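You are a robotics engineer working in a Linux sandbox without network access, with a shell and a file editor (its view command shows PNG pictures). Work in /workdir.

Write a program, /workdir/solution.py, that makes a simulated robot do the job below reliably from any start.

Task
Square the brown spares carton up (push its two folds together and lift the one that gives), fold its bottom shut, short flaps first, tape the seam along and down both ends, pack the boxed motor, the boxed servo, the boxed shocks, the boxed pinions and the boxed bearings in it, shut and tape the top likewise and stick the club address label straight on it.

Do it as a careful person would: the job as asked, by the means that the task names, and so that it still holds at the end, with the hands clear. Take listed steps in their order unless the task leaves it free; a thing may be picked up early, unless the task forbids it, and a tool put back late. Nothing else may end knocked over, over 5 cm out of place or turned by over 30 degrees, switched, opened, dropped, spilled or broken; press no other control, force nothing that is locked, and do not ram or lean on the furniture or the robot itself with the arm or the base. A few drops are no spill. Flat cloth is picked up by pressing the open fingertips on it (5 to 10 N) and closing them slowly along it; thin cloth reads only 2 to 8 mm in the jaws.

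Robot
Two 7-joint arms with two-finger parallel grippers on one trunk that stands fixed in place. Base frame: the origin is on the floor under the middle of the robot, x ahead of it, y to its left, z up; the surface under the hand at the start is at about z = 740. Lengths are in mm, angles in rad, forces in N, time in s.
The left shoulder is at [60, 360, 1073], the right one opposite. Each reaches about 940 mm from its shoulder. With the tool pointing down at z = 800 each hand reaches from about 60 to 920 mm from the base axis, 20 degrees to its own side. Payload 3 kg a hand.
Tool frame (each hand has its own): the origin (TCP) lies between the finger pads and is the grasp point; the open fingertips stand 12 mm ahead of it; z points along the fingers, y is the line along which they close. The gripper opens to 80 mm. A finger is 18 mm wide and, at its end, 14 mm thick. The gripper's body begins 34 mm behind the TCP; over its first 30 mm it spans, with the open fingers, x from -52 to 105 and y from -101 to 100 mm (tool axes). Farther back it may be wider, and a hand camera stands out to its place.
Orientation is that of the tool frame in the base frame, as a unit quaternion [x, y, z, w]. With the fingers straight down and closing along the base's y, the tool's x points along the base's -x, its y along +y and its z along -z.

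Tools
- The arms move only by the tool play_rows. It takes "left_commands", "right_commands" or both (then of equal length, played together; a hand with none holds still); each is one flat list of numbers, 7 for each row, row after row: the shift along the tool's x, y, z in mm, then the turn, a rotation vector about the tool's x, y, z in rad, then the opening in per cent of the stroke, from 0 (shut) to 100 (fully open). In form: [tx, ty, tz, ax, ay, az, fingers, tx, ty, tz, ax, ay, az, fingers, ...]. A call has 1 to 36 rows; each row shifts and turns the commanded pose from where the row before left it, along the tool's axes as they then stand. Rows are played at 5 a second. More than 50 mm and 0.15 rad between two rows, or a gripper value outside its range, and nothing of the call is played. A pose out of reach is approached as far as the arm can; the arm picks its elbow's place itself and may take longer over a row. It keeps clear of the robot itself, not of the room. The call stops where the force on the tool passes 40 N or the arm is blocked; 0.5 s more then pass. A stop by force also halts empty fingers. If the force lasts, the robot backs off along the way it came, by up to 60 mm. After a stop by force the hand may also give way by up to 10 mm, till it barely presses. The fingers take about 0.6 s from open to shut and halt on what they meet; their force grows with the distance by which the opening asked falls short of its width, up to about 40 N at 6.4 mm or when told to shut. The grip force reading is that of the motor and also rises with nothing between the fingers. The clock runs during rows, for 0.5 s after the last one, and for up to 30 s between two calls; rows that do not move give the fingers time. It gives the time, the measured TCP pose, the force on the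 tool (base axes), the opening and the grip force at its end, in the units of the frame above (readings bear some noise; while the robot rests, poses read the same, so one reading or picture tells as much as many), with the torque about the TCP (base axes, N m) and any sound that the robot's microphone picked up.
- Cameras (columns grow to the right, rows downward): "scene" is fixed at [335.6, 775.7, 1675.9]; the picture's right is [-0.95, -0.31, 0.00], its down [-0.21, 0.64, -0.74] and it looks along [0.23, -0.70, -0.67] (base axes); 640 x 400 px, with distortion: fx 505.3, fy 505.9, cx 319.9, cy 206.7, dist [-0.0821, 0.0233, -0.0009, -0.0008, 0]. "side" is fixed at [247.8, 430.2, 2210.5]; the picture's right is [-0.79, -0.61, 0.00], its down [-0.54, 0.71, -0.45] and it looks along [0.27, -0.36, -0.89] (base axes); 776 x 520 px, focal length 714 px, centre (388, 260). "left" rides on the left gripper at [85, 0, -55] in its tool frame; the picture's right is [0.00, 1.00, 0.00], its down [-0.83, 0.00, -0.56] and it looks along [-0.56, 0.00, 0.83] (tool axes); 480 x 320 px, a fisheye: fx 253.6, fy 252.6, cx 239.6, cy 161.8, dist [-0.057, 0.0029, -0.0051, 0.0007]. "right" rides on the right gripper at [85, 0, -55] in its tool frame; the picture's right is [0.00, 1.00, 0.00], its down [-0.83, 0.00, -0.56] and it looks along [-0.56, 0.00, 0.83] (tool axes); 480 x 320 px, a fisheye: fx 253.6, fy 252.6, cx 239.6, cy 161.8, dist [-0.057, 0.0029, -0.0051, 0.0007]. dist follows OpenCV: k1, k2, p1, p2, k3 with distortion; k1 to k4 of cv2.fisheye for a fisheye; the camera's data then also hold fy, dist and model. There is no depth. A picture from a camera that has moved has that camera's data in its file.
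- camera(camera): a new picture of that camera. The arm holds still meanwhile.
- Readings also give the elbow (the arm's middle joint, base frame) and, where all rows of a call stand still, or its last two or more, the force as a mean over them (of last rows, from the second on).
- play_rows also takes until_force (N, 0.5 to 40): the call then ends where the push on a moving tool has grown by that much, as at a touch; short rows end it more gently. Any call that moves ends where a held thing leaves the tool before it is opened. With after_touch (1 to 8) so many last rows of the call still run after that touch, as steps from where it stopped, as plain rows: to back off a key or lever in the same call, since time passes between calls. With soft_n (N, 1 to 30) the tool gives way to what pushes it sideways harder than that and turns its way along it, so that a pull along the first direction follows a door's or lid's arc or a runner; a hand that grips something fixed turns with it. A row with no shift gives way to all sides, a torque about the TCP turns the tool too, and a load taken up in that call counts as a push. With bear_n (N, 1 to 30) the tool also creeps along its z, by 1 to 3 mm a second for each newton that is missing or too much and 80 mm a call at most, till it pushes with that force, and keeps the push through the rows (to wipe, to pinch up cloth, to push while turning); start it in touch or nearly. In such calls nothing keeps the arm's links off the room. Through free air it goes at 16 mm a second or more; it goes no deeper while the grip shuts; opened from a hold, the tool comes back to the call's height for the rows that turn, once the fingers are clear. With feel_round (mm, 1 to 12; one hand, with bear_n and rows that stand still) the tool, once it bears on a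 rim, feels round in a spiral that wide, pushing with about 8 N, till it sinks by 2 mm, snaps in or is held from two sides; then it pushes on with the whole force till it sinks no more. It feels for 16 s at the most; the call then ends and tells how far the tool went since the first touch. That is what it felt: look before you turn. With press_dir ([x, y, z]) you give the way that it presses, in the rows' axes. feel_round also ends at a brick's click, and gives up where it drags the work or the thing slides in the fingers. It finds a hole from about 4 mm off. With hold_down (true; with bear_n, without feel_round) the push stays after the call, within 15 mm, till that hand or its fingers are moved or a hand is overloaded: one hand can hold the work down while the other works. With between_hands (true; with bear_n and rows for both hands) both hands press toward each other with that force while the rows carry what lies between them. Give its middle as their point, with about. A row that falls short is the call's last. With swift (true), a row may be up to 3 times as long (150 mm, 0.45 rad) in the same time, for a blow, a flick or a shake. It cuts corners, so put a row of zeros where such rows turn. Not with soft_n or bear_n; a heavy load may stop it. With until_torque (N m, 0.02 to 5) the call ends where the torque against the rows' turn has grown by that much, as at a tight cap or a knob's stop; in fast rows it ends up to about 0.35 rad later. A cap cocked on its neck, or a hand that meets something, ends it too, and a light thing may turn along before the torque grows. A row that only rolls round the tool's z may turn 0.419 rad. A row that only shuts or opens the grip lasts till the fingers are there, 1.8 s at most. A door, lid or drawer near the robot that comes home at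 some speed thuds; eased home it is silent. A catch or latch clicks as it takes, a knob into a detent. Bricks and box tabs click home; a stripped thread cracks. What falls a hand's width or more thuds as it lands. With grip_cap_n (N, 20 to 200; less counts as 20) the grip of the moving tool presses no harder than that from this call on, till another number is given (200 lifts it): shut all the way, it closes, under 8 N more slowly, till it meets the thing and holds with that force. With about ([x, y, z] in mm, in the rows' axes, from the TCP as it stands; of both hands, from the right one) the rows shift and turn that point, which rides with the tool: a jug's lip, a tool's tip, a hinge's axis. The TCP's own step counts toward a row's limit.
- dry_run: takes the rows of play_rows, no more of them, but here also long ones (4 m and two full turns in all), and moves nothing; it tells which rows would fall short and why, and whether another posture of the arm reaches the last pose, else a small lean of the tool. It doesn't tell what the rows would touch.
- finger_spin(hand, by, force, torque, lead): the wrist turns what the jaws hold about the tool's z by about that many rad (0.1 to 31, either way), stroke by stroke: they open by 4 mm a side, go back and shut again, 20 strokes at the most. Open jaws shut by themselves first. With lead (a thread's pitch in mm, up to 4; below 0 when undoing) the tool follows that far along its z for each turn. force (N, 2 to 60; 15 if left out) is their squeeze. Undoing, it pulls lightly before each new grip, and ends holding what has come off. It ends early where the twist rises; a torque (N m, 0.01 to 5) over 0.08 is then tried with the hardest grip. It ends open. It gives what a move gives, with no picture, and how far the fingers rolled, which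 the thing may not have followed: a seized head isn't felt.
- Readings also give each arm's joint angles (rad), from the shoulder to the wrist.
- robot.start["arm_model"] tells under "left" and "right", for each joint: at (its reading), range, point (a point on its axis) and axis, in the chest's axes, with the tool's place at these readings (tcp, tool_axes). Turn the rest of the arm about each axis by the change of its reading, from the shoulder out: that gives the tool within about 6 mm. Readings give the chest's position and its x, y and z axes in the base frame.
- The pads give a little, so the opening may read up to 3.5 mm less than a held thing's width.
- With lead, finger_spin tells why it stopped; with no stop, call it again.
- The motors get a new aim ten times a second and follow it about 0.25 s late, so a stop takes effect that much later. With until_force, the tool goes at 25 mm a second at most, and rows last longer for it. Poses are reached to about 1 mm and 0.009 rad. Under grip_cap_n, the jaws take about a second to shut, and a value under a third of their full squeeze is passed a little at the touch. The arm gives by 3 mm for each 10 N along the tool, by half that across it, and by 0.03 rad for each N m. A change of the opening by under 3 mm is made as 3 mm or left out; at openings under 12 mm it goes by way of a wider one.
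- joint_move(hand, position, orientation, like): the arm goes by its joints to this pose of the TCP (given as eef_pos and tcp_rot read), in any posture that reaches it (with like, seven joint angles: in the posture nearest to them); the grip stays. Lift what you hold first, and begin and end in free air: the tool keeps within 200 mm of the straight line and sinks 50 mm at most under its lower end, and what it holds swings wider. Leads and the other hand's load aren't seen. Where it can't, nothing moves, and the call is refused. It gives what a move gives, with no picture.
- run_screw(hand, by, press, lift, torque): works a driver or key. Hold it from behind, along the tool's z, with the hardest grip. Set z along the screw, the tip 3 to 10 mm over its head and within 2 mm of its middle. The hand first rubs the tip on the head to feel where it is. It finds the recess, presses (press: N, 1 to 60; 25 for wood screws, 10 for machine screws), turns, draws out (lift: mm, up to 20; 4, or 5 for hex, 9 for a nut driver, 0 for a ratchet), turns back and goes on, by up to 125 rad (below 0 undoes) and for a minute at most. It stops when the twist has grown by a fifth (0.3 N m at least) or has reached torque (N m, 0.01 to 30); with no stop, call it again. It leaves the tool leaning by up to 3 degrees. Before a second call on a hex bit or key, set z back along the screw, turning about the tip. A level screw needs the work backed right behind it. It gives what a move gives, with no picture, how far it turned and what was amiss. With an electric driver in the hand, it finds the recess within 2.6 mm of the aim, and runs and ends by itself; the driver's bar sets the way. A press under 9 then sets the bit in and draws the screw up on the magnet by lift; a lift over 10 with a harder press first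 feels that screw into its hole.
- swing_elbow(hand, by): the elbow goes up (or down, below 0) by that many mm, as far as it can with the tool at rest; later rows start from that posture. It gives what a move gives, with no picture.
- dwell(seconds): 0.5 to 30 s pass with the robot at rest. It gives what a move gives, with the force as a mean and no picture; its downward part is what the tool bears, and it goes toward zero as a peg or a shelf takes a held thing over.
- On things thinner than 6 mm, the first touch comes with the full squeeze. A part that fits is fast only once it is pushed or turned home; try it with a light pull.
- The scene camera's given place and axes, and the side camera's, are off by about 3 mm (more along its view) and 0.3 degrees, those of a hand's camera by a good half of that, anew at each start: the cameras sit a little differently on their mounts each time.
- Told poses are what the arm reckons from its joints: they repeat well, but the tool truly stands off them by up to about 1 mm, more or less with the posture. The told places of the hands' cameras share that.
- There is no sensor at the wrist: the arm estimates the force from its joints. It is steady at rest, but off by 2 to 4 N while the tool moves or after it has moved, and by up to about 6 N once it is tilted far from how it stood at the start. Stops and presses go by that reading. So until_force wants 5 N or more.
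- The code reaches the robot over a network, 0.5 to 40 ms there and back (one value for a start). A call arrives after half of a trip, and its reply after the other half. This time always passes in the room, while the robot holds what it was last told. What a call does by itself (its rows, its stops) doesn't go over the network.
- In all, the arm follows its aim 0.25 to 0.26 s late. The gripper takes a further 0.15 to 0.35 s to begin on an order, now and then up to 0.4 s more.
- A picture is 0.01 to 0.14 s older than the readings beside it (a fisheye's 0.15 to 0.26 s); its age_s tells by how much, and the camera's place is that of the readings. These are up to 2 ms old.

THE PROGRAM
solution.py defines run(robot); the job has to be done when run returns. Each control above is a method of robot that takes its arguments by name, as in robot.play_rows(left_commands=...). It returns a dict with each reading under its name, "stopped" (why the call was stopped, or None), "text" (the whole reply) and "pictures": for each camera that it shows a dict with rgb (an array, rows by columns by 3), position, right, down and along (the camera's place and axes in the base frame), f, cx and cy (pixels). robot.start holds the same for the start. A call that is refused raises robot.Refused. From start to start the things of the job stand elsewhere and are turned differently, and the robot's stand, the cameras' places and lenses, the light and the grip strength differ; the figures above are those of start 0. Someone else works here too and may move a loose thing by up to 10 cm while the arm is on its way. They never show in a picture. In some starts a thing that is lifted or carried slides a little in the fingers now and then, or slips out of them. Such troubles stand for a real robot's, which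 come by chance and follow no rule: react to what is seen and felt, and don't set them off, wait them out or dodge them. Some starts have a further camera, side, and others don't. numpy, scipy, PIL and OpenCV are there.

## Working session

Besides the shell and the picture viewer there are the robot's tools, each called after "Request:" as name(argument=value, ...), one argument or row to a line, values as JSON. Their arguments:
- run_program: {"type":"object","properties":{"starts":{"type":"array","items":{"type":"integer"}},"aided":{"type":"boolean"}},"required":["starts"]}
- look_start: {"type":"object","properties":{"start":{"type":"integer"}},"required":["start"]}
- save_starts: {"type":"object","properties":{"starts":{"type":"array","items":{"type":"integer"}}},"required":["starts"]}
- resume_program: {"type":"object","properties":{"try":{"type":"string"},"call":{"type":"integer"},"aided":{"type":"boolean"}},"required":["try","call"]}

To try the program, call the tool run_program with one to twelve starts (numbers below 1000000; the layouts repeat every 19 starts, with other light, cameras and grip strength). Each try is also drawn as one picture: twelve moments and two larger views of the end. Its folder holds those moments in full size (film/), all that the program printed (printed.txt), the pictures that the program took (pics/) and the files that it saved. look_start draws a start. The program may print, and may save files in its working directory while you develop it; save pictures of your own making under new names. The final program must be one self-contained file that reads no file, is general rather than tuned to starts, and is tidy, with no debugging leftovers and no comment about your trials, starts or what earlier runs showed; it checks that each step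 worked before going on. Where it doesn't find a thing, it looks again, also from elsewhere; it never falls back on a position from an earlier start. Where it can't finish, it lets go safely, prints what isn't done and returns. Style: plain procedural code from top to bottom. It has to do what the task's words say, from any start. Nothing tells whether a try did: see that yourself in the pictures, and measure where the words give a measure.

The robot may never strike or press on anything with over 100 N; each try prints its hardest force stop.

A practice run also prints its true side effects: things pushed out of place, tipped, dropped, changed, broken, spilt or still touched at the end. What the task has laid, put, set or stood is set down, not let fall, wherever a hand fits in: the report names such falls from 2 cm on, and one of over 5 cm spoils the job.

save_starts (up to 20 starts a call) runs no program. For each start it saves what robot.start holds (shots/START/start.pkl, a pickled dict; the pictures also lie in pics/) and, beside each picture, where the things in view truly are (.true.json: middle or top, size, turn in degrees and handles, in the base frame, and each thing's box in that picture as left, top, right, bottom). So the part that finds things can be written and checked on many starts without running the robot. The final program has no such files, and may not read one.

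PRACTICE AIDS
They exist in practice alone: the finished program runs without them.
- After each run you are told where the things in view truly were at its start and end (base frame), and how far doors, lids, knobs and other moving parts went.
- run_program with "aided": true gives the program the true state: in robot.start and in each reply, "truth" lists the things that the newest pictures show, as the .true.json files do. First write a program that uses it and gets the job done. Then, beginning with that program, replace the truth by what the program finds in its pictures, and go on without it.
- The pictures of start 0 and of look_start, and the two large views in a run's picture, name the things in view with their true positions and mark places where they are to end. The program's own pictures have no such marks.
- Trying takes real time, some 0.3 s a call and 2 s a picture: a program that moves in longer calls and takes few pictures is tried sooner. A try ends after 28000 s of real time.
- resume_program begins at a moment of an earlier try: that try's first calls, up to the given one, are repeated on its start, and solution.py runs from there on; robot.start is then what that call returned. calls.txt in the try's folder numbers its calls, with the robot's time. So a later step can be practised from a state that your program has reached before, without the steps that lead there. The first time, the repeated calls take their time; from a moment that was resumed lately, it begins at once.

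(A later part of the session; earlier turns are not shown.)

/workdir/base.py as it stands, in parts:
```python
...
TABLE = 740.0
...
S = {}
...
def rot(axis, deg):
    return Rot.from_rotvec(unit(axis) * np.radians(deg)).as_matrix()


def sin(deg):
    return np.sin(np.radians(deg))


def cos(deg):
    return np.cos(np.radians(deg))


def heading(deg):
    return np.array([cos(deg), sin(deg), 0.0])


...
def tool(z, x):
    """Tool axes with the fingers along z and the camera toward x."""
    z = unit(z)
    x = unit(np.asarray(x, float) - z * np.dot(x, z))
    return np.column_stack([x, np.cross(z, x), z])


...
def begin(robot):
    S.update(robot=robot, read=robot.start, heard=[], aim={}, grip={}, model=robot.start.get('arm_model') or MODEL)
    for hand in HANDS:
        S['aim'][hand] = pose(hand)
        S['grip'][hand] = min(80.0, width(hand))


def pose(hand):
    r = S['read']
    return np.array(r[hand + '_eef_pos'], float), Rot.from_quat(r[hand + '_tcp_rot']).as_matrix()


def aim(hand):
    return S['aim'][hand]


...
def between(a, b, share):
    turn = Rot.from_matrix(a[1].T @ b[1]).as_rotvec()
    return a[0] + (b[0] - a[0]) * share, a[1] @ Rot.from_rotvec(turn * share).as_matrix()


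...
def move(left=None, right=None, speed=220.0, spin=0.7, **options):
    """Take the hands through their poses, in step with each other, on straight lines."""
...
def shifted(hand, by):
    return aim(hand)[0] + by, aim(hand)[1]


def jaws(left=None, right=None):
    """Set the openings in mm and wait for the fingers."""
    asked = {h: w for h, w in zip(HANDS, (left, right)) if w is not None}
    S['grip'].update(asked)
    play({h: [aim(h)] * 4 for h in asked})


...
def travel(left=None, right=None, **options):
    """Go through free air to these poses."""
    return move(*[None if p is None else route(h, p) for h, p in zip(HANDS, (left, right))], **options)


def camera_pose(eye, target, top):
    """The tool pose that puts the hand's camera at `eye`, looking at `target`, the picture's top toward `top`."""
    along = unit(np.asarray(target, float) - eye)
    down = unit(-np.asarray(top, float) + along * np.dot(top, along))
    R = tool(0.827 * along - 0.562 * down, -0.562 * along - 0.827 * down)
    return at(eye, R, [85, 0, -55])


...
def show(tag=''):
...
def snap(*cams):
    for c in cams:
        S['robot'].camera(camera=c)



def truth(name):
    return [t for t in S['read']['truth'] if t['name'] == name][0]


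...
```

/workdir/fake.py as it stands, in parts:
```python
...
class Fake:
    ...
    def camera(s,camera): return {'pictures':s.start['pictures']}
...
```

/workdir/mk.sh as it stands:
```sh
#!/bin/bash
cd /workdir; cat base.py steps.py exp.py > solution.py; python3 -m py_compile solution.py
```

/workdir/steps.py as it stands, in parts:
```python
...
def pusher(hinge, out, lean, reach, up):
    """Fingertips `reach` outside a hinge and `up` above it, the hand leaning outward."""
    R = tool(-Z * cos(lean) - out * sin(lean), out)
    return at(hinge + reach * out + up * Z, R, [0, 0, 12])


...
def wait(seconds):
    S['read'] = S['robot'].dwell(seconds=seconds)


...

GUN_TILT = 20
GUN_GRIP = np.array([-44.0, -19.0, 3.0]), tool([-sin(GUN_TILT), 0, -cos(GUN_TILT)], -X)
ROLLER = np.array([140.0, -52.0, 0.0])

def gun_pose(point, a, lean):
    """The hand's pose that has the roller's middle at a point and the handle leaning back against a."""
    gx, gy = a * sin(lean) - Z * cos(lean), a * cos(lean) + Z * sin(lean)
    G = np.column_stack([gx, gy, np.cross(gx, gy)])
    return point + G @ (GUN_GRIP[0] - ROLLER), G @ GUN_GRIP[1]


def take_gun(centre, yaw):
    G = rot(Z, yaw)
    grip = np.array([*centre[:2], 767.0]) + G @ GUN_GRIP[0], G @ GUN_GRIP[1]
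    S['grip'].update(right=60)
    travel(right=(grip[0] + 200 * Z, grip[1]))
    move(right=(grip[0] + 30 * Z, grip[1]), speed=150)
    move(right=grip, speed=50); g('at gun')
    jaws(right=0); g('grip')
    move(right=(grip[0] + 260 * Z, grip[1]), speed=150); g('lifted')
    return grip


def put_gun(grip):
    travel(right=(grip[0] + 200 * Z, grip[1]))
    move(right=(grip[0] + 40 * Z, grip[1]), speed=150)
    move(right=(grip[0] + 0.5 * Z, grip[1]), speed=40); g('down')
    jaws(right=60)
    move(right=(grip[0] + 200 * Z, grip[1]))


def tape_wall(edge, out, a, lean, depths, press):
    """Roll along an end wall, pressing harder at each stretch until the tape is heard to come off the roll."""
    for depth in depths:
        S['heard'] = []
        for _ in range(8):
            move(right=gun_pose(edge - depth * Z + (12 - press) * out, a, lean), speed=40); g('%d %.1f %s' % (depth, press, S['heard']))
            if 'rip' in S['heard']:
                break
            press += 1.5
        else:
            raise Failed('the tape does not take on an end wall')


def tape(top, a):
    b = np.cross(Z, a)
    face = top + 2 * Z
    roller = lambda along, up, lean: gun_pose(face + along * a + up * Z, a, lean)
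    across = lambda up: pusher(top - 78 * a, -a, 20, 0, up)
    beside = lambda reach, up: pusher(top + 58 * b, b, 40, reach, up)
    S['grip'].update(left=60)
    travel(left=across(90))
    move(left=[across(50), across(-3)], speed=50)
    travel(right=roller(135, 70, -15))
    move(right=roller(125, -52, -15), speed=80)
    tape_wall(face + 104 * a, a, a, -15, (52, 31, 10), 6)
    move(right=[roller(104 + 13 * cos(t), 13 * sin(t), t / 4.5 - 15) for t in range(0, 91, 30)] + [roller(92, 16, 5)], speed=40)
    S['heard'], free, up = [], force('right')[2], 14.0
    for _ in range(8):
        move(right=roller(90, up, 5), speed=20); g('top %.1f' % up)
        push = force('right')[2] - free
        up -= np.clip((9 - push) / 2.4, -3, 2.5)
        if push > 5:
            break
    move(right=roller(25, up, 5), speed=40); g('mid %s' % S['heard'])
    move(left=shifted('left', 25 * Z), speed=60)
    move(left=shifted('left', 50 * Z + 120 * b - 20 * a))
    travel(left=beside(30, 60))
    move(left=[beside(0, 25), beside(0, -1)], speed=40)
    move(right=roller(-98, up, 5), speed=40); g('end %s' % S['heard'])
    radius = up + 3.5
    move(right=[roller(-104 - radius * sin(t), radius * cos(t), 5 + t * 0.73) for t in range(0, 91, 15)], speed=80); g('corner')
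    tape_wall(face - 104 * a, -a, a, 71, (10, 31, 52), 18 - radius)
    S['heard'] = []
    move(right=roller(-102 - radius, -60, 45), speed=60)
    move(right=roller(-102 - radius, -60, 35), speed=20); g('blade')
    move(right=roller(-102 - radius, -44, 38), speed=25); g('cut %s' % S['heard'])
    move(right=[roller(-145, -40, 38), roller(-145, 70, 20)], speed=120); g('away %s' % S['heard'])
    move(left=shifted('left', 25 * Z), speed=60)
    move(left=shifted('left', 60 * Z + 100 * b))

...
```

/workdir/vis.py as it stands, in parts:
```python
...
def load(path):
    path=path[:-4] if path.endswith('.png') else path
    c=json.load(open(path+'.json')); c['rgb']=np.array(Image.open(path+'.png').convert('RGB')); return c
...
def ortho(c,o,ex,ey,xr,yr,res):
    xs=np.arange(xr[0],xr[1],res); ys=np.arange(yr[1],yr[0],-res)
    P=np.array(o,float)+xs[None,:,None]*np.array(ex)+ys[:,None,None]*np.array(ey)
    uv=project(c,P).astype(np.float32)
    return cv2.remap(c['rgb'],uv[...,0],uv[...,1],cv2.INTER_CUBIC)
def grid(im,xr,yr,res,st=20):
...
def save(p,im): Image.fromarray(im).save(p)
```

```bash
cd /workdir
ls runs/053_start0/pics | head -30; python3 - <<'E'
from vis import *
import glob
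f=sorted(glob.glob('runs/053_start0/pics/*right.png'))
print(f)
c=load(f[1] if '000' in f[0] else f[0])
t=np.radians(10); ex=[np.cos(t),np.sin(t),0]; ey=[-np.sin(t),np.cos(t),0]
im=grid(ortho(c,[724,-398,784],ex,ey,(-170,170),(-80,80),.35),(-170,170),(-80,80),.35,20)
g=load(f[2] if '000' in f[0] else f[1])['rgb']
h=load(sorted(glob.glob('runs/053_start1/pics/*right.png'))[-2])['rgb']
W=np.zeros((im.shape[0]+320,im.shape[1],3),np.uint8); W[:im.shape[0]]=im; W[im.shape[0]:,:480]=g; W[im.shape[0]:,480:960]=h
save('v/a.png',W)
E
```

```text
000_left.json
000_left.png
000_right.json
000_right.png
000_scene.json
000_scene.png
000_side.json
000_side.png
002_right.json
002_right.png
009_right.json
009_right.png
013_right.json
013_right.png
017_right.json
017_right.png
020_right.json
020_right.png
['runs/053_start0/pics/000_right.png', 'runs/053_start0/pics/002_right.png', 'runs/053_start0/pics/009_right.png', 'runs/053_start0/pics/013_right.png', 'runs/053_start0/pics/017_right.png', 'runs/053_start0/pics/020_right.png']
```

View /workdir/v/a.png

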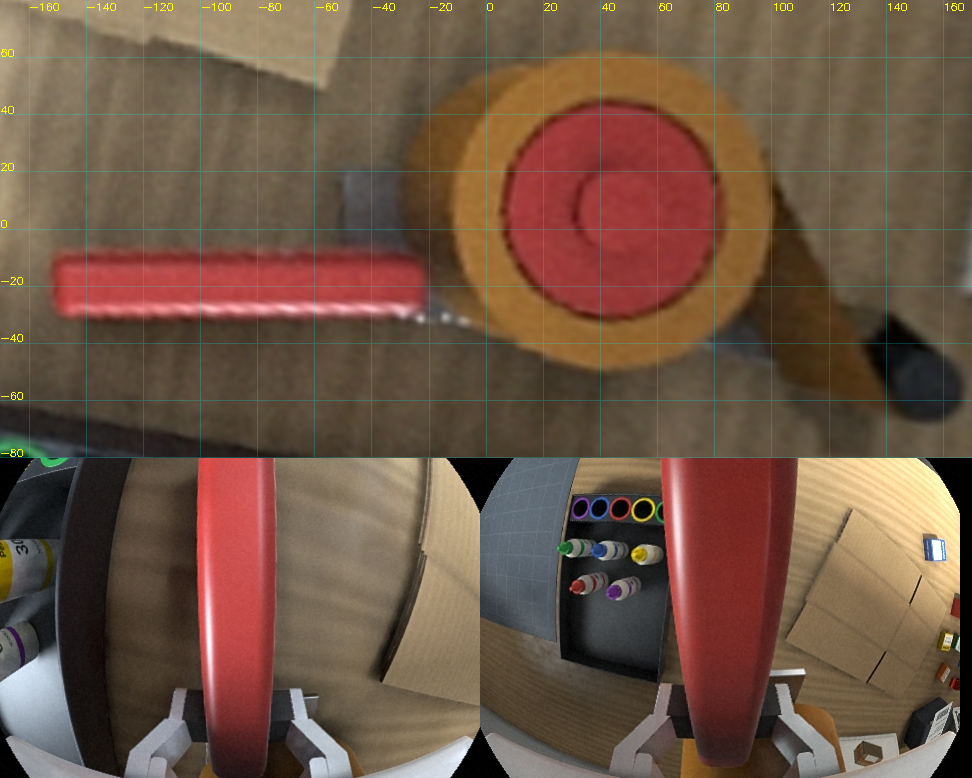

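```bash
cd /workdir && cat > exp.py <<'E'
STAGE=0
FAKE=False
def gun(tag):
    snap('right'); wait(0.5)
    t=truth('red tape gun'); p,R=pose('right')
    print(tag, 'tilt',t['tilt'],np.round(R.T@(t['centre']-p)), S['read']['right_grasp_force'], end=' | ')
def run(robot):
    begin(robot)
    travel(right=camera_pose(np.array([560,-400,1120.]),[680,-400,740],-X), grip_cap_n=20)
    for g0,z,tilt in ((-36,773,20),(-33,773,20),(-36,769,15),(-36,773,30),(-32,769,10),(-40,773,20)):
        snap('right'); wait(0.5)
        t=truth('red tape gun')
        G = rot(Z, t['yaw'])
        grip = np.array([*t['centre'][:2], z]) + G @ [g0,-18,0], G @ tool([-sin(tilt), 0, -cos(tilt)], -X)
        S['grip'].update(right=40)
        travel(right=(grip[0] + 100 * Z-G@[8,0,0], grip[1]))
        move(right=[(grip[0]-G@[8,0,0], grip[1]),grip], speed=50)
        jaws(right=0); wait(1); print(g0,z,tilt,end=' '); gun('grip')
        move(right=(grip[0] + 100 * Z, grip[1]), speed=100); wait(3); gun('lifted'); print()
        move(right=grip, speed=50); jaws(right=40)
        move(right=(grip[0] + 100 * Z, grip[1]), speed=100)
E
./mk.sh
```

```text
(no output)
```

Request:
run_program(
  starts=[0],
  aided=true,
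)

```text
start 0: the program ran to its end; ended at 133 s after 91 calls; force stops 0; side effects: none; picture: runs/054_start0/film.png
truly, at the start (base frame, mm): brown spares carton middle [579.0, -102.0, 742.0], turned -98.0 degrees; boxed motor middle [764.0, 147.0, 760.0], turned 52.0 degrees; brown spares carton inside top [535.0, -96.0, 813.0], turned -98.0 degrees; boxed servo middle [583.0, 72.0, 753.0], turned -121.0 degrees; boxed shocks middle [799.0, -30.0, 751.0], turned -124.0 degrees; boxed pinions middle [690.0, 38.0, 750.0], turned 177.0 degrees; boxed bearings middle [499.0, 125.0, 752.0], turned -94.0 degrees; club address label middle [870.0, 179.0, 815.0], turned -86.0 degrees; front left buggy wheel middle [583.0, 675.0, 802.0], turned to -0.0 degrees (shut 0.0, open 360.0); brown spares carton back wall middle [560.0, -240.0, 751.0], turned to 178.0 degrees (shut 90.0, open 0.0); brown spares carton back top flap middle [646.0, -252.0, 751.0], turned to 0.0 degrees (shut 90.0, open 0.0); brown spares carton back bottom flap middle [475.0, -229.0, 751.0], turned to 0.0 degrees (shut 90.0, open 0.0); gold thumb nut middle [562.0, 577.0, 746.0], turned -90.0 degrees; brown spares carton left wall middle [583.0, -72.0, 748.0], turned to 2.0 degrees (shut 90.0, open 0.0); brown spares carton front top flap middle [665.0, -113.0, 742.0], turned to 0.0 degrees (shut 90.0, open 0.0); brown spares carton left top flap middle [665.0, -83.0, 748.0], turned to 0.0 degrees (shut 90.0, open 0.0)
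truly, at the end (base frame, mm): brown spares carton middle [579.0, -102.0, 742.0], turned -98.0 degrees; boxed motor middle [764.0, 147.0, 760.0], turned 52.0 degrees; brown spares carton inside top [535.0, -96.0, 813.0], turned -98.0 degrees; boxed servo middle [583.0, 72.0, 753.0], turned -121.0 degrees; boxed shocks middle [799.0, -30.0, 751.0], turned -124.0 degrees; boxed pinions middle [690.0, 38.0, 750.0], turned 177.0 degrees; boxed bearings middle [499.0, 125.0, 752.0], turned -94.0 degrees; club address label middle [870.0, 179.0, 815.0], turned -86.0 degrees; red tape gun middle [745.0, -400.0, 769.0], turned 10.0 degrees; yellow capped oil middle [636.0, -532.0, 791.0], turned -90.0 degrees; purple capped oil middle [686.0, -560.0, 791.0], turned -90.0 degrees; blue capped oil middle [636.0, -588.0, 791.0], turned -90.0 degrees; brown spares carton right top flap middle [638.0, -281.0, 744.0], turned to -0.0 degrees (shut 90.0, open 0.0); pit caddy middle [688.0, -588.0, 760.0], turned -90.0 degrees; red capped oil middle [686.0, -616.0, 791.0], turned -90.0 degrees; brown spares carton back top flap middle [646.0, -252.0, 751.0], turned to 0.0 degrees (shut 90.0, open 0.0)
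truly, parts that move: front left buggy wheel turns from 0 (shut) to 360 (open) degrees: -0 at the start, -0 to -0 on the way, -0 at the end; brown spares carton back wall turns from 90 (shut) to 0 (open) degrees: 178 at the start, 178 to 178 on the way, 178 at the end; brown spares carton back top flap turns from 90 (shut) to 0 (open) degrees: 0 at the start, 0 to 0 on the way, 0 at the end; brown spares carton back bottom flap turns from 90 (shut) to 0 (open) degrees: 0 at the start, 0 to 0 on the way, 0 at the end; brown spares carton left wall turns from 90 (shut) to 0 (open) degrees: 2 at the start, 2 to 2 on the way, 2 at the end; brown spares carton front top flap turns from 90 (shut) to 0 (open) degrees: 0 at the start, 0 to 0 on the way, 0 at the end; brown spares carton left top flap turns from 90 (shut) to 0 (open) degrees: 0 at the start, 0 to 0 on the way, 0 at the end; brown spares carton right top flap turns from 90 (shut) to 0 (open) degrees: -0 at the start, -0 to -0 on the way, -0 at the end
-36 773 20 grip tilt 0 [-36.  18.  -9.] 19.6 | lifted tilt 0 [-36.  18.  -9.] 19.8 | 
-33 773 20 grip tilt 0 [-36.  18.  -8.] 19.9 | lifted tilt 0 [-36.  18.  -9.] 19.8 | 
-36 769 15 grip tilt 0 [-34.  18.  -9.] 19.7 | lifted tilt 0 [-35.  18.  -9.] 19.8 | 
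-36 773 30 grip tilt 0 [-43.  17. -12.] 19.5 | lifted tilt 16 [-45.  17.  -1.] 19.4 | 
-32 769 10 grip tilt 0 [-33.  18.  -7.] 19.6 | lifted tilt 0 [-32.  17.  -7.] 19.5 | 
-40 773 20 grip tilt 0 [-39.  17. -10.] 19.8 | lifted tilt 18 [-40.  17.   3.] 19.7 |
```

```bash
cd /workdir && python3 - <<'E'
s=open('steps.py').read()
s=s.replace("GUN_TILT = 20","GUN_TILT = 15").replace("np.array([-44.0, -19.0, 3.0])","np.array([-35.0, -18.0, 2.0])").replace("[140.0, -52.0, 0.0]","[141.5, -51.0, 0.0]")
a=s.index('def take_gun'); b=s.index('def put_gun')
s=s[:a]+'''def take_gun(centre, yaw):
    """Grip the handle hard against the roll, where the gun's weight twists it least."""
    G = rot(Z, yaw)
    grip = lambda on, up: (np.array([*centre[:2], 767.0 + up]) + G @ (GUN_GRIP[0] + on * X), G @ GUN_GRIP[1])
    S['grip'].update(right=44)
    travel(right=grip(-10, 200))
    move(right=grip(-10, 30), speed=150)
    move(right=[grip(-10, 0), grip(3, 0)], speed=40); g('at gun')
    jaws(right=0); g('grip')
    move(right=grip(3, 260), speed=120); g('lifted')
    return grip(3, 0)


'''+s[b:]
s=s.replace("""    travel(right=roller(135, 70, -15))
    move(right=roller(125, -52, -15), speed=80)
    tape_wall(face + 104 * a, a, a, -15, (52, 31, 10), 6)
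    move(right=[roller(104 + 13 * cos(t), 13 * sin(t), t / 4.5 - 15) for t in range(0, 91, 30)] + [roller(92, 16, 5)], speed=40)""",
"""    travel(right=roller(130, 70, -15))
    move(right=[roller(128, 0, -35), roller(125, -52, -42)], speed=80)
    tape_wall(face + 104 * a, a, a, -42, (52, 31, 10), 2)
    move(right=[roller(104 + 14 * cos(t), 14 * sin(t), t * 0.52 - 42) for t in range(0, 91, 15)] + [roller(92, 16, 5)], speed=60)""")
s=s.replace("5 + t * 0.73)","5 + t * 0.77)").replace("-a, a, 71, (10","-a, a, 75, (10")
open('steps.py','w').write(s)
open('exp.py','w').write('''STAGE=0
FAKE=False
def around(top,l,r,far=230,up=190):
    travel(pusher(top,heading(l),12,far,up), pusher(top,heading(r),12,far,up))
def run(robot):
    begin(robot)
    top=np.array([572,-91,843.]); a=X; b=Y
    around(top,90,-90,260)
    move(right=aim('right'),grip_cap_n=20)
    grip=take_gun((675,-400),10)
    tape(top,a)
    put_gun(grip)
    travel(left=camera_pose(np.array([640,153,1000.]),[830,153,815],X)); snap('left')
    snap('side'); show('end')
''')
E
./mk.sh
```

```text
(no output)
```

Request:
resume_program(
  try="047_start8",
  call=219,
  aided=true,
)

```text
start 8: the program crashed; ended at 503 s after 19 calls; force stops 0; side effects: spares carton back top is still touched; spares carton front top is still touched; carton gun is still touched; boxed motor was let fall 3 cm into its place; boxed servo was let fall 5 cm into its place; boxed shocks was let fall 5 cm into its place; picture: runs/055_start8/film.png
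truly, at the start (base frame, mm): brown spares carton middle [549.0, -82.0, 742.0], turned -92.0 degrees; boxed motor middle [483.0, 188.0, 760.0], turned 128.0 degrees; brown spares carton inside top [504.0, -81.0, 813.0], turned -92.0 degrees; boxed servo middle [605.0, 142.0, 753.0], turned -39.0 degrees; boxed shocks middle [710.0, 103.0, 751.0], turned 34.0 degrees; boxed pinions middle [419.0, 65.0, 750.0], turned -47.0 degrees; boxed bearings middle [762.0, -72.0, 752.0], turned -163.0 degrees; club address label middle [848.0, 153.0, 815.0], turned -89.0 degrees; brown spares carton back top flap middle [630.0, -225.0, 751.0], turned to 0.0 degrees (shut 90.0, open 0.0); brown spares carton right top flap middle [625.0, -255.0, 744.0], turned to -0.0 degrees (shut 90.0, open 0.0); brown spares carton back wall middle [544.0, -222.0, 751.0], turned to 178.0 degrees (shut 90.0, open 0.0); brown spares carton right wall middle [543.0, -253.0, 744.0], turned to 2.0 degrees (shut 90.0, open 0.0); red tape gun middle [674.0, -398.0, 769.0], turned 10.0 degrees; brown spares carton front top flap middle [635.0, -85.0, 742.0], turned to 0.0 degrees (shut 90.0, open 0.0); brown spares carton back bottom flap middle [458.0, -219.0, 751.0], turned to 0.0 degrees (shut 90.0, open 0.0); brown spares carton left top flap middle [632.0, -55.0, 748.0], turned to 0.0 degrees (shut 90.0, open 0.0)
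truly, at the end (base frame, mm): brown spares carton middle [572.0, -163.0, 792.0], turned 180.0 degrees; boxed shocks middle [632.0, -94.0, 758.0], turned 179.0 degrees; boxed pinions middle [573.0, -95.0, 793.0], turned 1.0 degrees; boxed bearings middle [573.0, -91.0, 815.0], turned 1.0 degrees; club address label middle [848.0, 153.0, 815.0], turned -89.0 degrees; brown spares carton right top flap middle [506.0, -91.0, 839.0], turned to 90.0 degrees (shut 90.0, open 0.0); red tape gun middle [812.0, -77.0, 866.0], turned 144.0 degrees; brown spares carton right wall middle [470.0, -91.0, 792.0], turned to 89.7 degrees (shut 90.0, open 0.0); brown spares carton front top flap middle [572.0, -127.0, 843.0], turned to 90.0 degrees (shut 90.0, open 0.0); brown spares carton back top flap middle [572.0, -55.0, 843.0], turned to 90.3 degrees (shut 90.0, open 0.0); brown spares carton back wall middle [572.0, -19.0, 792.0], turned to 90.3 degrees (shut 90.0, open 0.0); brown spares carton left top flap middle [638.0, -91.0, 839.0], turned to 90.1 degrees (shut 90.0, open 0.0); carton leaflet middle [961.0, -172.0, 873.0], turned -87.0 degrees; brown spares carton left wall middle [674.0, -91.0, 792.0], turned to 89.7 degrees (shut 90.0, open 0.0); label feeder middle [874.0, 154.0, 777.0], turned -89.0 degrees; blue battery strap middle [598.0, 255.0, 747.0], turned 0.0 degrees
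truly, parts that move: brown spares carton back top flap turns from 90 (shut) to 0 (open) degrees: 0 at the start, 0 to 90.3 on the way, 90.3 at the end; brown spares carton right top flap turns from 90 (shut) to 0 (open) degrees: -0 at the start, -0 to 90 on the way, 90 at the end; brown spares carton back wall turns from 90 (shut) to 0 (open) degrees: 178 at the start, 90.3 to 178 on the way, 90.3 at the end; brown spares carton right wall turns from 90 (shut) to 0 (open) degrees: 2 at the start, 2 to 89.7 on the way, 89.7 at the end; brown spares carton front top flap turns from 90 (shut) to 0 (open) degrees: 0 at the start, 0 to 90 on the way, 90 at the end; brown spares carton back bottom flap turns from 90 (shut) to 0 (open) degrees: 0 at the start, 0 to 0 on the way, 0 at the end; brown spares carton left top flap turns from 90 (shut) to 0 (open) degrees: 0 at the start, 0 to 90.1 on the way, 90.1 at the end; brown spares carton left wall turns from 90 (shut) to 0 (open) degrees: 89.7 at the start, 89.7 to 89.7 on the way, 89.7 at the end
at gun w 44.1 0.1 F [-1.  2.  0.] T -0.2 L [ 0. -1. -1.] [1.8 1.  0.1]
grip w 22.0 19.5 F [0. 2. 0.] T 0.0 L [-0. -1. -1.] [1.8 1.  0.1]
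lifted w 22.0 18.9 F [ 0.  1. -4.] T 0.1 L [-1. -0.  1.] [ 1.7  1.4 -0. ]
52 2.0 [] w 22.0 18.7 F [ 1. -1. -5.] T -0.4 L [ 1. -1. 14.] [1.1 1.1 1.6]
52 3.5 [] w 22.0 19.3 F [ 1. -1. -4.] T -0.4 L [ 0. -1. 14.] [1.1 1.1 1.6]
52 5.0 [] w 22.0 18.9 F [ 2. -1. -5.] T -0.3 L [ 0. -1. 14.] [1.1 1.1 1.6]
52 6.5 [] w 22.0 19.1 F [ 2. -1. -6.] T -0.4 L [ 0. -2. 14.] [1.1 1.1 1.6]
52 8.0 [] w 22.0 19.7 F [ 3. -1. -5.] T -0.6 L [ 0. -1. 14.] [1.1 1.1 1.6]
52 9.5 [] w 22.0 19.4 F [ 5. -2. -5.] T -0.6 L [ 0. -1. 14.] [1.1 1.1 1.6]
52 11.0 [] w 22.0 19.8 F [ 6. -1. -5.] T -0.7 L [ 0. -1. 14.] [1.1 1.1 1.6]
52 12.5 [] w 22.2 20.1 F [ 6. -1. -5.] T -0.8 L [-0. -0. 14.] [1.2 1.1 1.6]
Traceback (most recent call last):
  File "solution.py", line 489, in run
    tape(top,a)
    ~~~~^^^^^^^
  File "solution.py", line 449, in tape
    tape_wall(face + 104 * a, a, a, -42, (52, 31, 10), 2)
    ~~~~~~~~~^^^^^^^^^^^^^^^^^^^^^^^^^^^^^^^^^^^^^^^^^^^^
  File "solution.py", line 435, in tape_wall
    raise Failed('the tape does not take on an end wall')
<run_path>.Failed: the tape does not take on an end wall
```

```bash
cd /workdir && python3 - <<'E'
s=open('steps.py').read()
a=s.index('def take_gun'); b=s.index('def tape_wall')
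s=s[:a]+'''def gun_raised(centre, yaw, pitch):
    """The hand's pose with the gun's handle raised by `pitch`, while its nose is drawn back along the table."""
    nose = np.array([153.5, -51.0, -27.0])
    spot = np.array([*centre[:2], TABLE + min(pitch, 5) / 4]) + rot(Z, yaw) @ [nose[0] - 2.6 * pitch, nose[1] + 0.5 * pitch, 0]
    G = rot(Z, yaw - 0.9 * pitch) @ rot(Y, pitch)
    return spot + G @ (GUN_GRIP[0] - nose), G @ GUN_GRIP[1]


def take_gun(centre, yaw):
    """Grip the handle hard against the roll, and stand the gun on its nose so that its weight cannot twist it in the jaws."""
    centre = centre + 3 * heading(yaw)[:2]
    p, R = gun_raised(centre, yaw, 0)
    behind = p - 13 * heading(yaw)
    S['grip'].update(right=44)
    travel(right=(behind + 200 * Z, R))
    move(right=(behind + 30 * Z, R), speed=150)
    move(right=[(behind, R), (p, R)], speed=40); g('at gun')
    jaws(right=0); g('grip')
    move(right=[gun_raised(centre, yaw, t) for t in range(0, 61, 5)], speed=80, spin=0.4); g('raised')
    move(right=gun_pose(np.array([centre[0] - 20, centre[1] + 40, 920]), X, 0), speed=150); g('lifted')
    return centre, yaw


def put_gun(centre, yaw):
    travel(right=gun_pose(np.array([centre[0] - 20, centre[1] + 40, 920]), X, 0))
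    move(right=gun_raised(centre, yaw, 60), speed=120)
    move(right=[gun_raised(centre, yaw, t) for t in range(60, -1, -5)], speed=80, spin=0.4); g('down')
    jaws(right=44)
    move(right=shifted('right', -8 * heading(yaw)), speed=60)
    move(right=shifted('right', 200 * Z))


'''+s[b:]
open('steps.py','w').write(s)
open('exp.py','w').write('''STAGE=0
FAKE=False
def run(robot):
    begin(robot)
    for c,y in (((614,-438),10),((674,-520),10),((674,-398),10),((774,-337),9),((726,-307),7),((774,-448),3)):
        print(c); put_gun(*take_gun(np.array(c),y))
''')
E
./mk.sh; python3 fake.py 8 | grep -v " w "
cat > exp.py <<'E'
STAGE=0
FAKE=False
def around(top,l,r,far=230,up=190):
    travel(pusher(top,heading(l),12,far,up), pusher(top,heading(r),12,far,up))
def run(robot):
    begin(robot)
    top=np.array([572,-91,843.]); a=X; b=Y
    around(top,90,-90,260)
    move(right=aim('right'),grip_cap_n=20)
    grip=take_gun(np.array((675,-400)),10)
    snap('right'); wait(.5); t=truth('red tape gun'); p,R=pose('right'); print(R.T@(t['centre']-p))
    tape(top,a)
    put_gun(*grip)
    travel(left=camera_pose(np.array([640,153,1000.]),[830,153,815],X)); snap('left')
    snap('side'); show('end')
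E
./mk.sh
```

```text
(614, -438)
(674, -520)
   [fake] call 17 ['take_gun'] right margin 0.37 J2 miss 27 [-0.7  1.4  0.8  0.7  0.   2.3  0.9]
   [fake] call 18 ['take_gun'] right margin 0.20 J2 miss 21 [-1.3  1.3  1.3  1.4  0.6  1.6  1.3]
   [fake] call 20 ['put_gun'] right margin 0.19 J2 miss 19 [-0.6  1.5  0.9  0.5 -0.   2.4  0.9]
   [fake] call 21 ['put_gun'] right margin 0.00 J2 miss 192 [-0.2  1.7  0.1  0.1 -0.3  2.4 -0.6]
   [fake] call 22 ['jaws'] right margin 0.00 J2 miss 152 [-0.2  1.7  0.1  0.1 -0.3  2.4 -0.6]
   [fake] call 23 ['put_gun'] right margin 0.00 J2 miss 152 [-0.2  1.7  0.1  0.1 -0.3  2.4 -0.6]
   [fake] call 24 ['put_gun'] right margin 0.00 J2 miss 313 [-0.   1.7  0.3  0.1 -0.8  2.6 -0.9]
(674, -398)
   [fake] call 25 ['take_gun'] right margin 0.00 J2 miss 314 [ 0.2  1.7  0.3  0.1 -0.9  2.7 -0.8]
   [fake] call 26 ['take_gun'] right margin 0.00 J2 miss 293 [ 0.1  1.7  0.1  0.1 -0.4  2.6 -0.5]
   [fake] call 27 ['take_gun'] right margin 0.00 J2 miss 173 [ 0.   1.7  0.1  0.1 -0.2  2.5 -0.4]
   [fake] call 28 ['jaws'] right margin 0.00 J2 miss 153 [-0.   1.7  0.1  0.1 -0.2  2.5 -0.4]
   [fake] call 29 ['take_gun'] right margin 0.00 J2 miss 149 [-0.3  1.7 -0.5  0.1  1.5  2.5  1. ]
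   [fake] call 30 ['take_gun'] right margin 0.00 J2 miss 252 [-0.2  1.7  0.1  0.1  1.9  1.8  2.1]
   [fake] call 31 ['put_gun'] right margin 0.00 J2 miss 256 [-0.2  1.7  0.1  0.1  1.9  1.8  2.1]
   [fake] call 32 ['put_gun'] right margin 0.00 J2 miss 210 [-0.3  1.7 -0.4  0.1  1.3  2.5  1. ]
   [fake] call 33 ['put_gun'] right margin 0.00 J2 miss 151 [-0.   1.7  0.1  0.1 -0.2  2.5 -0.4]
   [fake] call 34 ['jaws'] right margin 0.00 J2 miss 152 [-0.   1.7  0.1  0.1 -0.2  2.5 -0.4]
   [fake] call 35 ['put_gun'] right margin 0.00 J2 miss 152 [-0.   1.7  0.1  0.1 -0.2  2.5 -0.4]
   [fake] call 36 ['put_gun'] right margin 0.00 J2 miss 307 [ 0.2  1.7  0.3  0.1 -0.8  2.7 -0.7]
(774, -337)
   [fake] call 37 ['take_gun'] right margin 0.00 J2 miss 366 [ 0.3  1.7  0.5  0.1 -0.8  2.5 -0.5]
   [fake] call 38 ['take_gun'] right margin 0.00 J2 miss 339 [ 0.   1.7  0.   0.1 -0.1  2.2 -0.2]
   [fake] call 39 ['take_gun'] right margin 0.00 J2 miss 164 [ 0.   1.7  0.   0.1 -0.1  2.  -0.2]
   [fake] call 40 ['jaws'] right margin 0.00 J2 miss 130 [ 0.   1.7  0.   0.1 -0.1  2.  -0.2]
   [fake] call 41 ['take_gun'] right margin 0.00 J2 miss 151 [-0.2  1.6  1.   0.2  0.   2.3  1.1]
   [fake] call 42 ['take_gun'] right margin 0.00 J2 miss 503 [0.4 1.7 0.4 0.1 1.9 2.1 2.1]
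   [fake] call 43 ['put_gun'] right margin 0.00 J2 miss 183 [-0.2  1.7  0.   0.1  1.8  1.7  1.8]
   [fake] call 44 ['put_gun'] right margin 0.00 J2 miss 145 [-0.3  1.6  1.   0.2  0.   2.3  1.1]
   [fake] call 45 ['put_gun'] right margin 0.00 J2 miss 154 [ 0.   1.7  0.   0.1 -0.1  2.  -0.2]
   [fake] call 46 ['jaws'] right margin 0.00 J2 miss 130 [ 0.   1.7  0.   0.1 -0.1  2.  -0.2]
   [fake] call 47 ['put_gun'] right margin 0.00 J2 miss 134 [ 0.   1.7  0.   0.1 -0.1  2.1 -0.2]
   [fake] call 48 ['put_gun'] right margin 0.00 J2 miss 346 [ 0.1  1.7  0.1  0.1 -0.2  2.5 -0.2]
(726, -307)
   [fake] call 49 ['take_gun'] right margin 0.00 J2 miss 335 [ 0.2  1.7  0.2  0.1 -0.3  2.7 -0.3]
   [fake] call 50 ['take_gun'] right margin 0.00 J2 miss 301 [ 0.1  1.7  0.   0.1 -0.1  2.4 -0.1]
   [fake] call 51 ['take_gun'] right margin 0.00 J2 miss 169 [ 0.1  1.7  0.   0.1 -0.   2.3 -0.1]
   [fake] call 52 ['jaws'] right margin 0.00 J2 miss 147 [ 0.1  1.7  0.   0.1 -0.   2.3 -0.1]
   [fake] call 53 ['take_gun'] right margin 0.00 J2 miss 156 [-0.3  1.6  1.1  0.3 -0.   2.2  1.2]
   [fake] call 54 ['take_gun'] right margin 0.00 J2 miss 241 [-0.1  1.7  0.1  0.1  1.8  1.7  2. ]
   [fake] call 55 ['put_gun'] right margin 0.00 J2 miss 244 [-0.1  1.7  0.1  0.1  1.8  1.7  2.1]
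   [fake] call 56 ['put_gun'] right margin 0.00 J2 miss 194 [-0.1  1.5 -0.1  0.3  1.1  2.3  1. ]
   [fake] call 57 ['put_gun'] right margin 0.00 J2 miss 182 [ 0.1  1.7  0.   0.1 -0.   2.3 -0.1]
   [fake] call 58 ['jaws'] right margin 0.00 J2 miss 147 [ 0.1  1.7  0.   0.1 -0.   2.3 -0.1]
   [fake] call 59 ['put_gun'] right margin 0.00 J2 miss 148 [ 0.1  1.7  0.   0.1 -0.   2.3 -0.1]
   [fake] call 60 ['put_gun'] right margin 0.00 J2 miss 324 [ 0.1  1.7  0.1  0.1 -0.2  2.7 -0.2]
(774, -448)
   [fake] call 61 ['take_gun'] right margin 0.00 J2 miss 355 [ 0.   1.7  0.4  0.1 -0.6  2.5 -0.5]
   [fake] call 62 ['take_gun'] right margin 0.00 J2 miss 334 [-0.1  1.7  0.   0.1 -0.1  2.1 -0.2]
   [fake] call 63 ['take_gun'] right margin 0.00 J2 miss 162 [-0.1  1.7  0.   0.1 -0.1  2.  -0.2]
   [fake] call 64 ['jaws'] right margin 0.00 J2 miss 127 [-0.1  1.7  0.   0.1 -0.1  2.  -0.2]
   [fake] call 65 ['take_gun'] right margin 0.00 J2 miss 146 [-0.6  1.4  0.9  0.7  0.   2.1  1.1]
   [fake] call 66 ['take_gun'] right margin 0.07 J2 miss 83 [-0.9  1.6  1.6  1.   0.2  1.5  1.5]
   [fake] call 67 ['put_gun'] right margin 0.10 J2 miss 0 [-0.9  1.6  1.6  1.   0.2  1.5  1.5]
   [fake] call 68 ['put_gun'] right margin 0.09 J2 miss 75 [-0.5  1.6  1.1  0.4 -0.1  2.3  1.1]
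   [fake] call 69 ['put_gun'] right margin 0.20 J2 miss 79 [-0.3  1.   0.2  1.3 -0.2  1.1 -0.1]
fake time 133.8 calls 72
```

```bash
cd /workdir && cp exp.py exp_keep.py && python3 - <<'E'
s=open('steps.py').read()
a=s.index('def gun_raised'); b=s.index('def take_gun')
s=s[:a]+'''def gun_raised(centre, yaw, share):
    """The hand's pose with the gun turned that share of the way to upright, its nose drawn back along the table."""
    nose, flat = np.array([141.5, -51.0, -27.0]), rot(Z, yaw)
    upright = gun_pose(Z, X, 0)[1] @ GUN_GRIP[1].T
    G = between((Z, flat), (Z, upright), share)[1]
    spot = np.array([*centre[:2], 767.0]) + flat @ nose + [-330 * share, 80 * share, 12 * np.hypot(*G[2, :2]) + min(30 * share, 1.5)]
    return spot + G @ (GUN_GRIP[0] - nose), G @ GUN_GRIP[1]


'''+s[b:]
s=s.replace("for t in range(0, 61, 5)], speed=80, spin=0.4)","for t in np.linspace(0, 0.6, 13)], speed=100, spin=0.4)").replace("for t in range(60, -1, -5)], speed=80, spin=0.4)","for t in np.linspace(0.6, 0, 13)], speed=100, spin=0.4)").replace("gun_raised(centre, yaw, 60)","gun_raised(centre, yaw, 0.6)")
s=s.replace("np.array([centre[0] - 20, centre[1] + 40, 920])","np.array([centre[0] - 90, centre[1] + 70, 900])")
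open('steps.py','w').write(s)
open('exp.py','w').write('''STAGE=0
FAKE=False
def run(robot):
    begin(robot)
    for c,y in (((614,-438),10),((674,-520),10),((674,-398),10),((774,-337),9),((726,-307),7),((774,-448),3)):
        print(c); put_gun(*take_gun(np.array(c),y))
''')
E
./mk.sh; python3 fake.py 8 | grep -v " w " | head -20; cp exp_keep.py exp.py; ./mk.sh
```

```text
(614, -438)
(674, -520)
(674, -398)
(774, -337)
(726, -307)
(774, -448)
fake time 131.00000000000003 calls 72
```

Request:
resume_program(
  try="047_start8",
  call=219,
  aided=true,
)

```text
start 8: the program ran to its end; ended at 557 s after 48 calls; force stops 0; side effects: boxed motor was let fall 3 cm into its place; boxed servo was let fall 5 cm into its place; boxed shocks was let fall 5 cm into its place; picture: runs/056_start8/film.png
truly, at the start (base frame, mm): brown spares carton middle [549.0, -82.0, 742.0], turned -92.0 degrees; boxed motor middle [483.0, 188.0, 760.0], turned 128.0 degrees; brown spares carton inside top [504.0, -81.0, 813.0], turned -92.0 degrees; boxed servo middle [605.0, 142.0, 753.0], turned -39.0 degrees; boxed shocks middle [710.0, 103.0, 751.0], turned 34.0 degrees; boxed pinions middle [419.0, 65.0, 750.0], turned -47.0 degrees; boxed bearings middle [762.0, -72.0, 752.0], turned -163.0 degrees; club address label middle [848.0, 153.0, 815.0], turned -89.0 degrees; brown spares carton back top flap middle [630.0, -225.0, 751.0], turned to 0.0 degrees (shut 90.0, open 0.0); brown spares carton right top flap middle [625.0, -255.0, 744.0], turned to -0.0 degrees (shut 90.0, open 0.0); brown spares carton back wall middle [544.0, -222.0, 751.0], turned to 178.0 degrees (shut 90.0, open 0.0); brown spares carton right wall middle [543.0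, -253.0, 744.0], turned to 2.0 degrees (shut 90.0, open 0.0); red tape gun middle [674.0, -398.0, 769.0], turned 10.0 degrees; brown spares carton front top flap middle [635.0, -85.0, 742.0], turned to 0.0 degrees (shut 90.0, open 0.0); brown spares carton back bottom flap middle [458.0, -219.0, 751.0], turned to 0.0 degrees (shut 90.0, open 0.0); brown spares carton left top flap middle [632.0, -55.0, 748.0], turned to 0.0 degrees (shut 90.0, open 0.0)
truly, at the end (base frame, mm): brown spares carton middle [572.0, -163.0, 792.0], turned 180.0 degrees; club address label middle [848.0, 153.0, 815.0], turned -89.0 degrees; red finned motor clamp middle [732.0, 257.0, 757.0], turned -90.0 degrees; blue battery strap middle [598.0, 255.0, 747.0], turned 0.0 degrees; red tape gun middle [679.0, -399.0, 769.0], turned 10.0 degrees; yellow capped oil middle [586.0, -532.0, 791.0], turned -90.0 degrees; silver buggy motor middle [712.0, 321.0, 758.0], turned 0.0 degrees; purple capped oil middle [636.0, -560.0, 791.0], turned -90.0 degrees; brown spares carton back wall middle [572.0, -19.0, 792.0], turned to 90.3 degrees (shut 90.0, open 0.0); label feeder middle [874.0, 154.0, 777.0], turned -89.0 degrees; brown spares carton back top flap middle [572.0, -55.0, 843.0], turned to 90.3 degrees (shut 90.0, open 0.0); long stick pack middle [578.0, 319.0, 752.0], turned 0.0 degrees; blue capped oil middle [586.0, -588.0, 791.0], turned -90.0 degrees; brown spares carton left top flap middle [639.0, -91.0, 839.0], turned to 90.0 degrees (shut 90.0, open 0.0); red capped oil middle [636.0, -616.0, 791.0], turned -90.0 degrees; brown spares carton left wall middle [674.0, -91.0, 792.0], turned to 89.7 degrees (shut 90.0, open 0.0)
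truly, parts that move: brown spares carton back top flap turns from 90 (shut) to 0 (open) degrees: 0 at the start, 0 to 90.3 on the way, 90.3 at the end; brown spares carton right top flap turns from 90 (shut) to 0 (open) degrees: -0 at the start, -0 to 90 on the way, 90 at the end; brown spares carton back wall turns from 90 (shut) to 0 (open) degrees: 178 at the start, 90.3 to 178 on the way, 90.3 at the end; brown spares carton right wall turns from 90 (shut) to 0 (open) degrees: 2 at the start, 2 to 89.7 on the way, 89.7 at the end; brown spares carton front top flap turns from 90 (shut) to 0 (open) degrees: 0 at the start, 0 to 90.3 on the way, 90.3 at the end; brown spares carton back bottom flap turns from 90 (shut) to 0 (open) degrees: 0 at the start, 0 to 0 on the way, 0 at the end; brown spares carton left top flap turns from 90 (shut) to 0 (open) degrees: 0 at the start, 0 to 90.1 on the way, 90 at the end; rear left buggy wheel turns from 0 (shut) to 360 (open) degrees: -0 at the start, -0 to -0 on the way, -0 at the end
at gun w 44.1 0.1 F [-2.  1.  1.] T -0.2 L [-0. -2.  0.] [1.8 1.  0.1]
grip w 22.0 19.3 F [0. 1. 0.] T 0.1 L [-0. -2.  0.] [1.8 1.  0.1]
raised w 22.0 19.7 F [-0. -0. -6.] T 0.2 L [-1. -1.  1.] [1.8 1.6 0.5]
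lifted w 22.0 19.0 F [ 1. -2. -6.] T -0.1 L [-0. -2.  1.] [2.  1.5 0.9]
[-33.90133729  16.85335519  -8.39843725]
52 2.0 ['rip'] w 22.0 19.7 F [ 6. -2. -6.] T -0.9 L [ 2. -1. 13.] [1.1 1.1 1.6]
31 2.0 ['snap', 'rip'] w 22.0 19.2 F [ 2. -2. -7.] T -0.6 L [ 2. -1. 13.] [1.1 1.1 1.6]
10 2.0 [] w 22.0 19.8 F [ 4. -2. -7.] T -0.7 L [ 2. -1. 13.] [1.1 1.1 1.6]
10 3.5 ['rip'] w 22.2 19.6 F [ 6. -2. -6.] T -0.8 L [ 2. -1. 13.] [1.2 1.1 1.6]
top 14.0 w 22.0 19.3 F [ 1. -1. -6.] T -0.3 L [ 1. -1. 13.] [1.8 1.1 0.7]
top 11.5 w 22.0 19.4 F [ 2. -1. -1.] T -0.1 L [ 2. -1. 13.] [1.8 1.1 0.7]
top 9.8 w 22.0 19.4 F [ 2. -2.  4.] T -0.1 L [ 2. -1. 12.] [1.8 1.1 0.7]
mid ['rip', 'rip', 'rip'] w 22.0 19.0 F [ 2. -0.  4.] T -0.3 L [ 2. -1. 12.] [2.  1.1 0.6]
end ['rip', 'rip', 'rip', 'rip', 'rip', 'rip'] w 22.0 19.5 F [-0. -1. -2.] T 0.3 L [-4.  1. 17.] [2.4 1.1 0.4]
corner w 22.0 19.3 F [-0.  0. -2.] T -0.0 L [-4.  0. 17.] [ 2.8  0.9 -1. ]
10 4.6 ['rip'] w 22.0 19.6 F [-3. -0. -4.] T 0.3 L [-4.  1. 17.] [ 2.8  0.9 -1. ]
31 4.6 [] w 22.0 19.3 F [-4. -0. -4.] T 0.4 L [-4.  0. 17.] [ 2.8  0.9 -1.1]
31 6.1 ['rip'] w 22.0 19.1 F [-6. -1. -4.] T 0.4 L [-3.  0. 16.] [ 2.8  0.9 -1.1]
52 6.1 ['snap', 'rip'] w 22.0 19.5 F [-4.  0. -3.] T 0.4 L [-3. -0. 17.] [ 2.7  0.9 -1.1]
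blade w 22.2 20.6 F [-3. -0. -5.] T 0.1 L [-3. -0. 17.] [ 2.6  1.1 -0.3]
cut ['rip'] w 22.2 20.3 F [ 0. -1. -6.] T 0.0 L [-3.  0. 17.] [ 2.7  1.1 -0.4]
away ['rip', 'snap'] w 22.2 20.0 F [-1. -1. -5.] T 0.0 L [-2.  1. 17.] [2.7 1.1 0.2]
down w 22.0 19.0 F [-2.  1.  6.] T 0.0 L [-1.  1.  1.] [1.8 1.  0.2]
end C[572, -163, 792] y180 t90 Ktf=90 Kw=90 | L [ 1  0 -1] R [0 1 0]
```

```bash
cd /workdir; tail -1 runs/056_start8/calls.txt; cat > exp.py <<'E'
STAGE=0
FAKE=False
def run(robot):
    begin(robot)
    top=np.array([572,-91,843.])
    S['grip'].update(left=80)
    for eye,s in (([-215,90,60],-104),([190,110,60],104)):
        q = camera_pose(top + eye, top+s*X-30*Z, -Z)
        travel(left=pusher(top + 220 * Y, Y, 10, 0, 180))
        travel(left=(q[0] + 80 * Z, q[1])); move(left=q)
        snap('left'); move(left=(q[0]+80*Z,q[1]))
    travel(left=pusher(top + 220 * Y, Y, 10, 0, 180))
    travel(left=camera_pose(np.array([690,130,930.]),[810,153,815],Z)); snap('left')
    travel(left=camera_pose(np.array([700,153,1000.]),[830,153,815],-X)); snap('left')
    wait(.5); print([t for t in S['read']['truth'] if 'label' in t['name'] or 'leaflet' in t['name']])
E
./mk.sh; python3 fake.py 8 2>&1 | head
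```

```text
267 556.7 s camera
Traceback (most recent call last):
  File "/workdir/fake.py", line 43, in <module>
    g['run'](f); print('fake time',f.t,'calls',f.n)
    ~~~~~~~~^^^
  File "solution.py", line 505, in run
    wait(.5); print([t for t in S['read']['truth'] if 'label' in t['name'] or 'leaflet' in t['name']])
                                                                 ~^^^^^^^^
TypeError: string indices must be integers, not 'str'
```

Request:
resume_program(
  try="056_start8",
  call=267,
  aided=true,
)

```text
start 8: the program ran to its end; ended at 584 s after 16 calls; force stops 0; side effects: boxed motor was let fall 3 cm into its place; boxed servo was let fall 5 cm into its place; boxed shocks was let fall 5 cm into its place; picture: runs/057_start8/film.png
truly, at the start (base frame, mm): brown spares carton middle [549.0, -82.0, 742.0], turned -92.0 degrees; boxed motor middle [483.0, 188.0, 760.0], turned 128.0 degrees; brown spares carton inside top [504.0, -81.0, 813.0], turned -92.0 degrees; boxed servo middle [605.0, 142.0, 753.0], turned -39.0 degrees; boxed shocks middle [710.0, 103.0, 751.0], turned 34.0 degrees; boxed pinions middle [419.0, 65.0, 750.0], turned -47.0 degrees; boxed bearings middle [762.0, -72.0, 752.0], turned -163.0 degrees; club address label middle [848.0, 153.0, 815.0], turned -89.0 degrees; brown spares carton back top flap middle [630.0, -225.0, 751.0], turned to 0.0 degrees (shut 90.0, open 0.0); brown spares carton right top flap middle [625.0, -255.0, 744.0], turned to -0.0 degrees (shut 90.0, open 0.0); brown spares carton back wall middle [544.0, -222.0, 751.0], turned to 178.0 degrees (shut 90.0, open 0.0); brown spares carton right wall middle [543.0, -253.0, 744.0], turned to 2.0 degrees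 (shut 90.0, open 0.0); red tape gun middle [674.0, -398.0, 769.0], turned 10.0 degrees; brown spares carton front top flap middle [635.0, -85.0, 742.0], turned to 0.0 degrees (shut 90.0, open 0.0); brown spares carton back bottom flap middle [458.0, -219.0, 751.0], turned to 0.0 degrees (shut 90.0, open 0.0); brown spares carton left top flap middle [632.0, -55.0, 748.0], turned to 0.0 degrees (shut 90.0, open 0.0)
truly, at the end (base frame, mm): brown spares carton middle [572.0, -163.0, 792.0], turned 180.0 degrees; brown spares carton inside top [573.0, -91.0, 748.0], turned 180.0 degrees; club address label middle [848.0, 153.0, 815.0], turned -89.0 degrees; label feeder middle [874.0, 154.0, 777.0], turned -89.0 degrees; red tape gun middle [679.0, -399.0, 769.0], turned 10.0 degrees; red finned motor clamp middle [732.0, 257.0, 757.0], turned -90.0 degrees; yellow capped oil middle [586.0, -532.0, 791.0], turned -90.0 degrees; purple capped oil middle [636.0, -560.0, 791.0], turned -90.0 degrees; blue capped oil middle [586.0, -588.0, 791.0], turned -90.0 degrees; silver buggy motor middle [712.0, 321.0, 758.0], turned 0.0 degrees; red capped oil middle [636.0, -616.0, 791.0], turned -90.0 degrees; pit caddy middle [638.0, -588.0, 760.0], turned -90.0 degrees; green capped oil middle [586.0, -644.0, 791.0], turned -90.0 degrees; blue battery strap middle [598.0, 255.0, 747.0], turned 0.0 degrees; brown spares carton left top flap middle [639.0, -91.0, 839.0], turned to 90.0 degrees (shut 90.0, open 0.0); rear right buggy wheel middle [707.0, 415.0, 802.0], turned to -0.0 degrees (shut 0.0, open 360.0)
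truly, parts that move: brown spares carton back top flap turns from 90 (shut) to 0 (open) degrees: 0 at the start, 0 to 90.3 on the way, 90.3 at the end; brown spares carton right top flap turns from 90 (shut) to 0 (open) degrees: -0 at the start, -0 to 90 on the way, 90 at the end; brown spares carton back wall turns from 90 (shut) to 0 (open) degrees: 178 at the start, 90.3 to 178 on the way, 90.3 at the end; brown spares carton right wall turns from 90 (shut) to 0 (open) degrees: 2 at the start, 2 to 89.7 on the way, 89.7 at the end; brown spares carton front top flap turns from 90 (shut) to 0 (open) degrees: 0 at the start, 0 to 90.3 on the way, 90.3 at the end; brown spares carton back bottom flap turns from 90 (shut) to 0 (open) degrees: 0 at the start, 0 to 0 on the way, 0 at the end; brown spares carton left top flap turns from 90 (shut) to 0 (open) degrees: 0 at the start, 0 to 90.1 on the way, 90 at the end; rear left buggy wheel turns from 0 (shut) to 360 (open) degrees: -0 at the start, -0 to -0 on the way, -0 at the end
[{'name': 'club address label', 'centre': [848.0, 153.0, 815.0], 'size': [76.0, 114.0, 0.0], 'yaw': -89.0, 'tilt': 0, 'foot_top_z': [814.0, 816.0]}, {'name': 'label feeder', 'centre': [874.0, 154.0, 777.0], 'size': [120.0, 118.0, 75.0], 'yaw': -89.0, 'tilt': 0, 'foot_top_z': [740.0, 815.0]}]
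```

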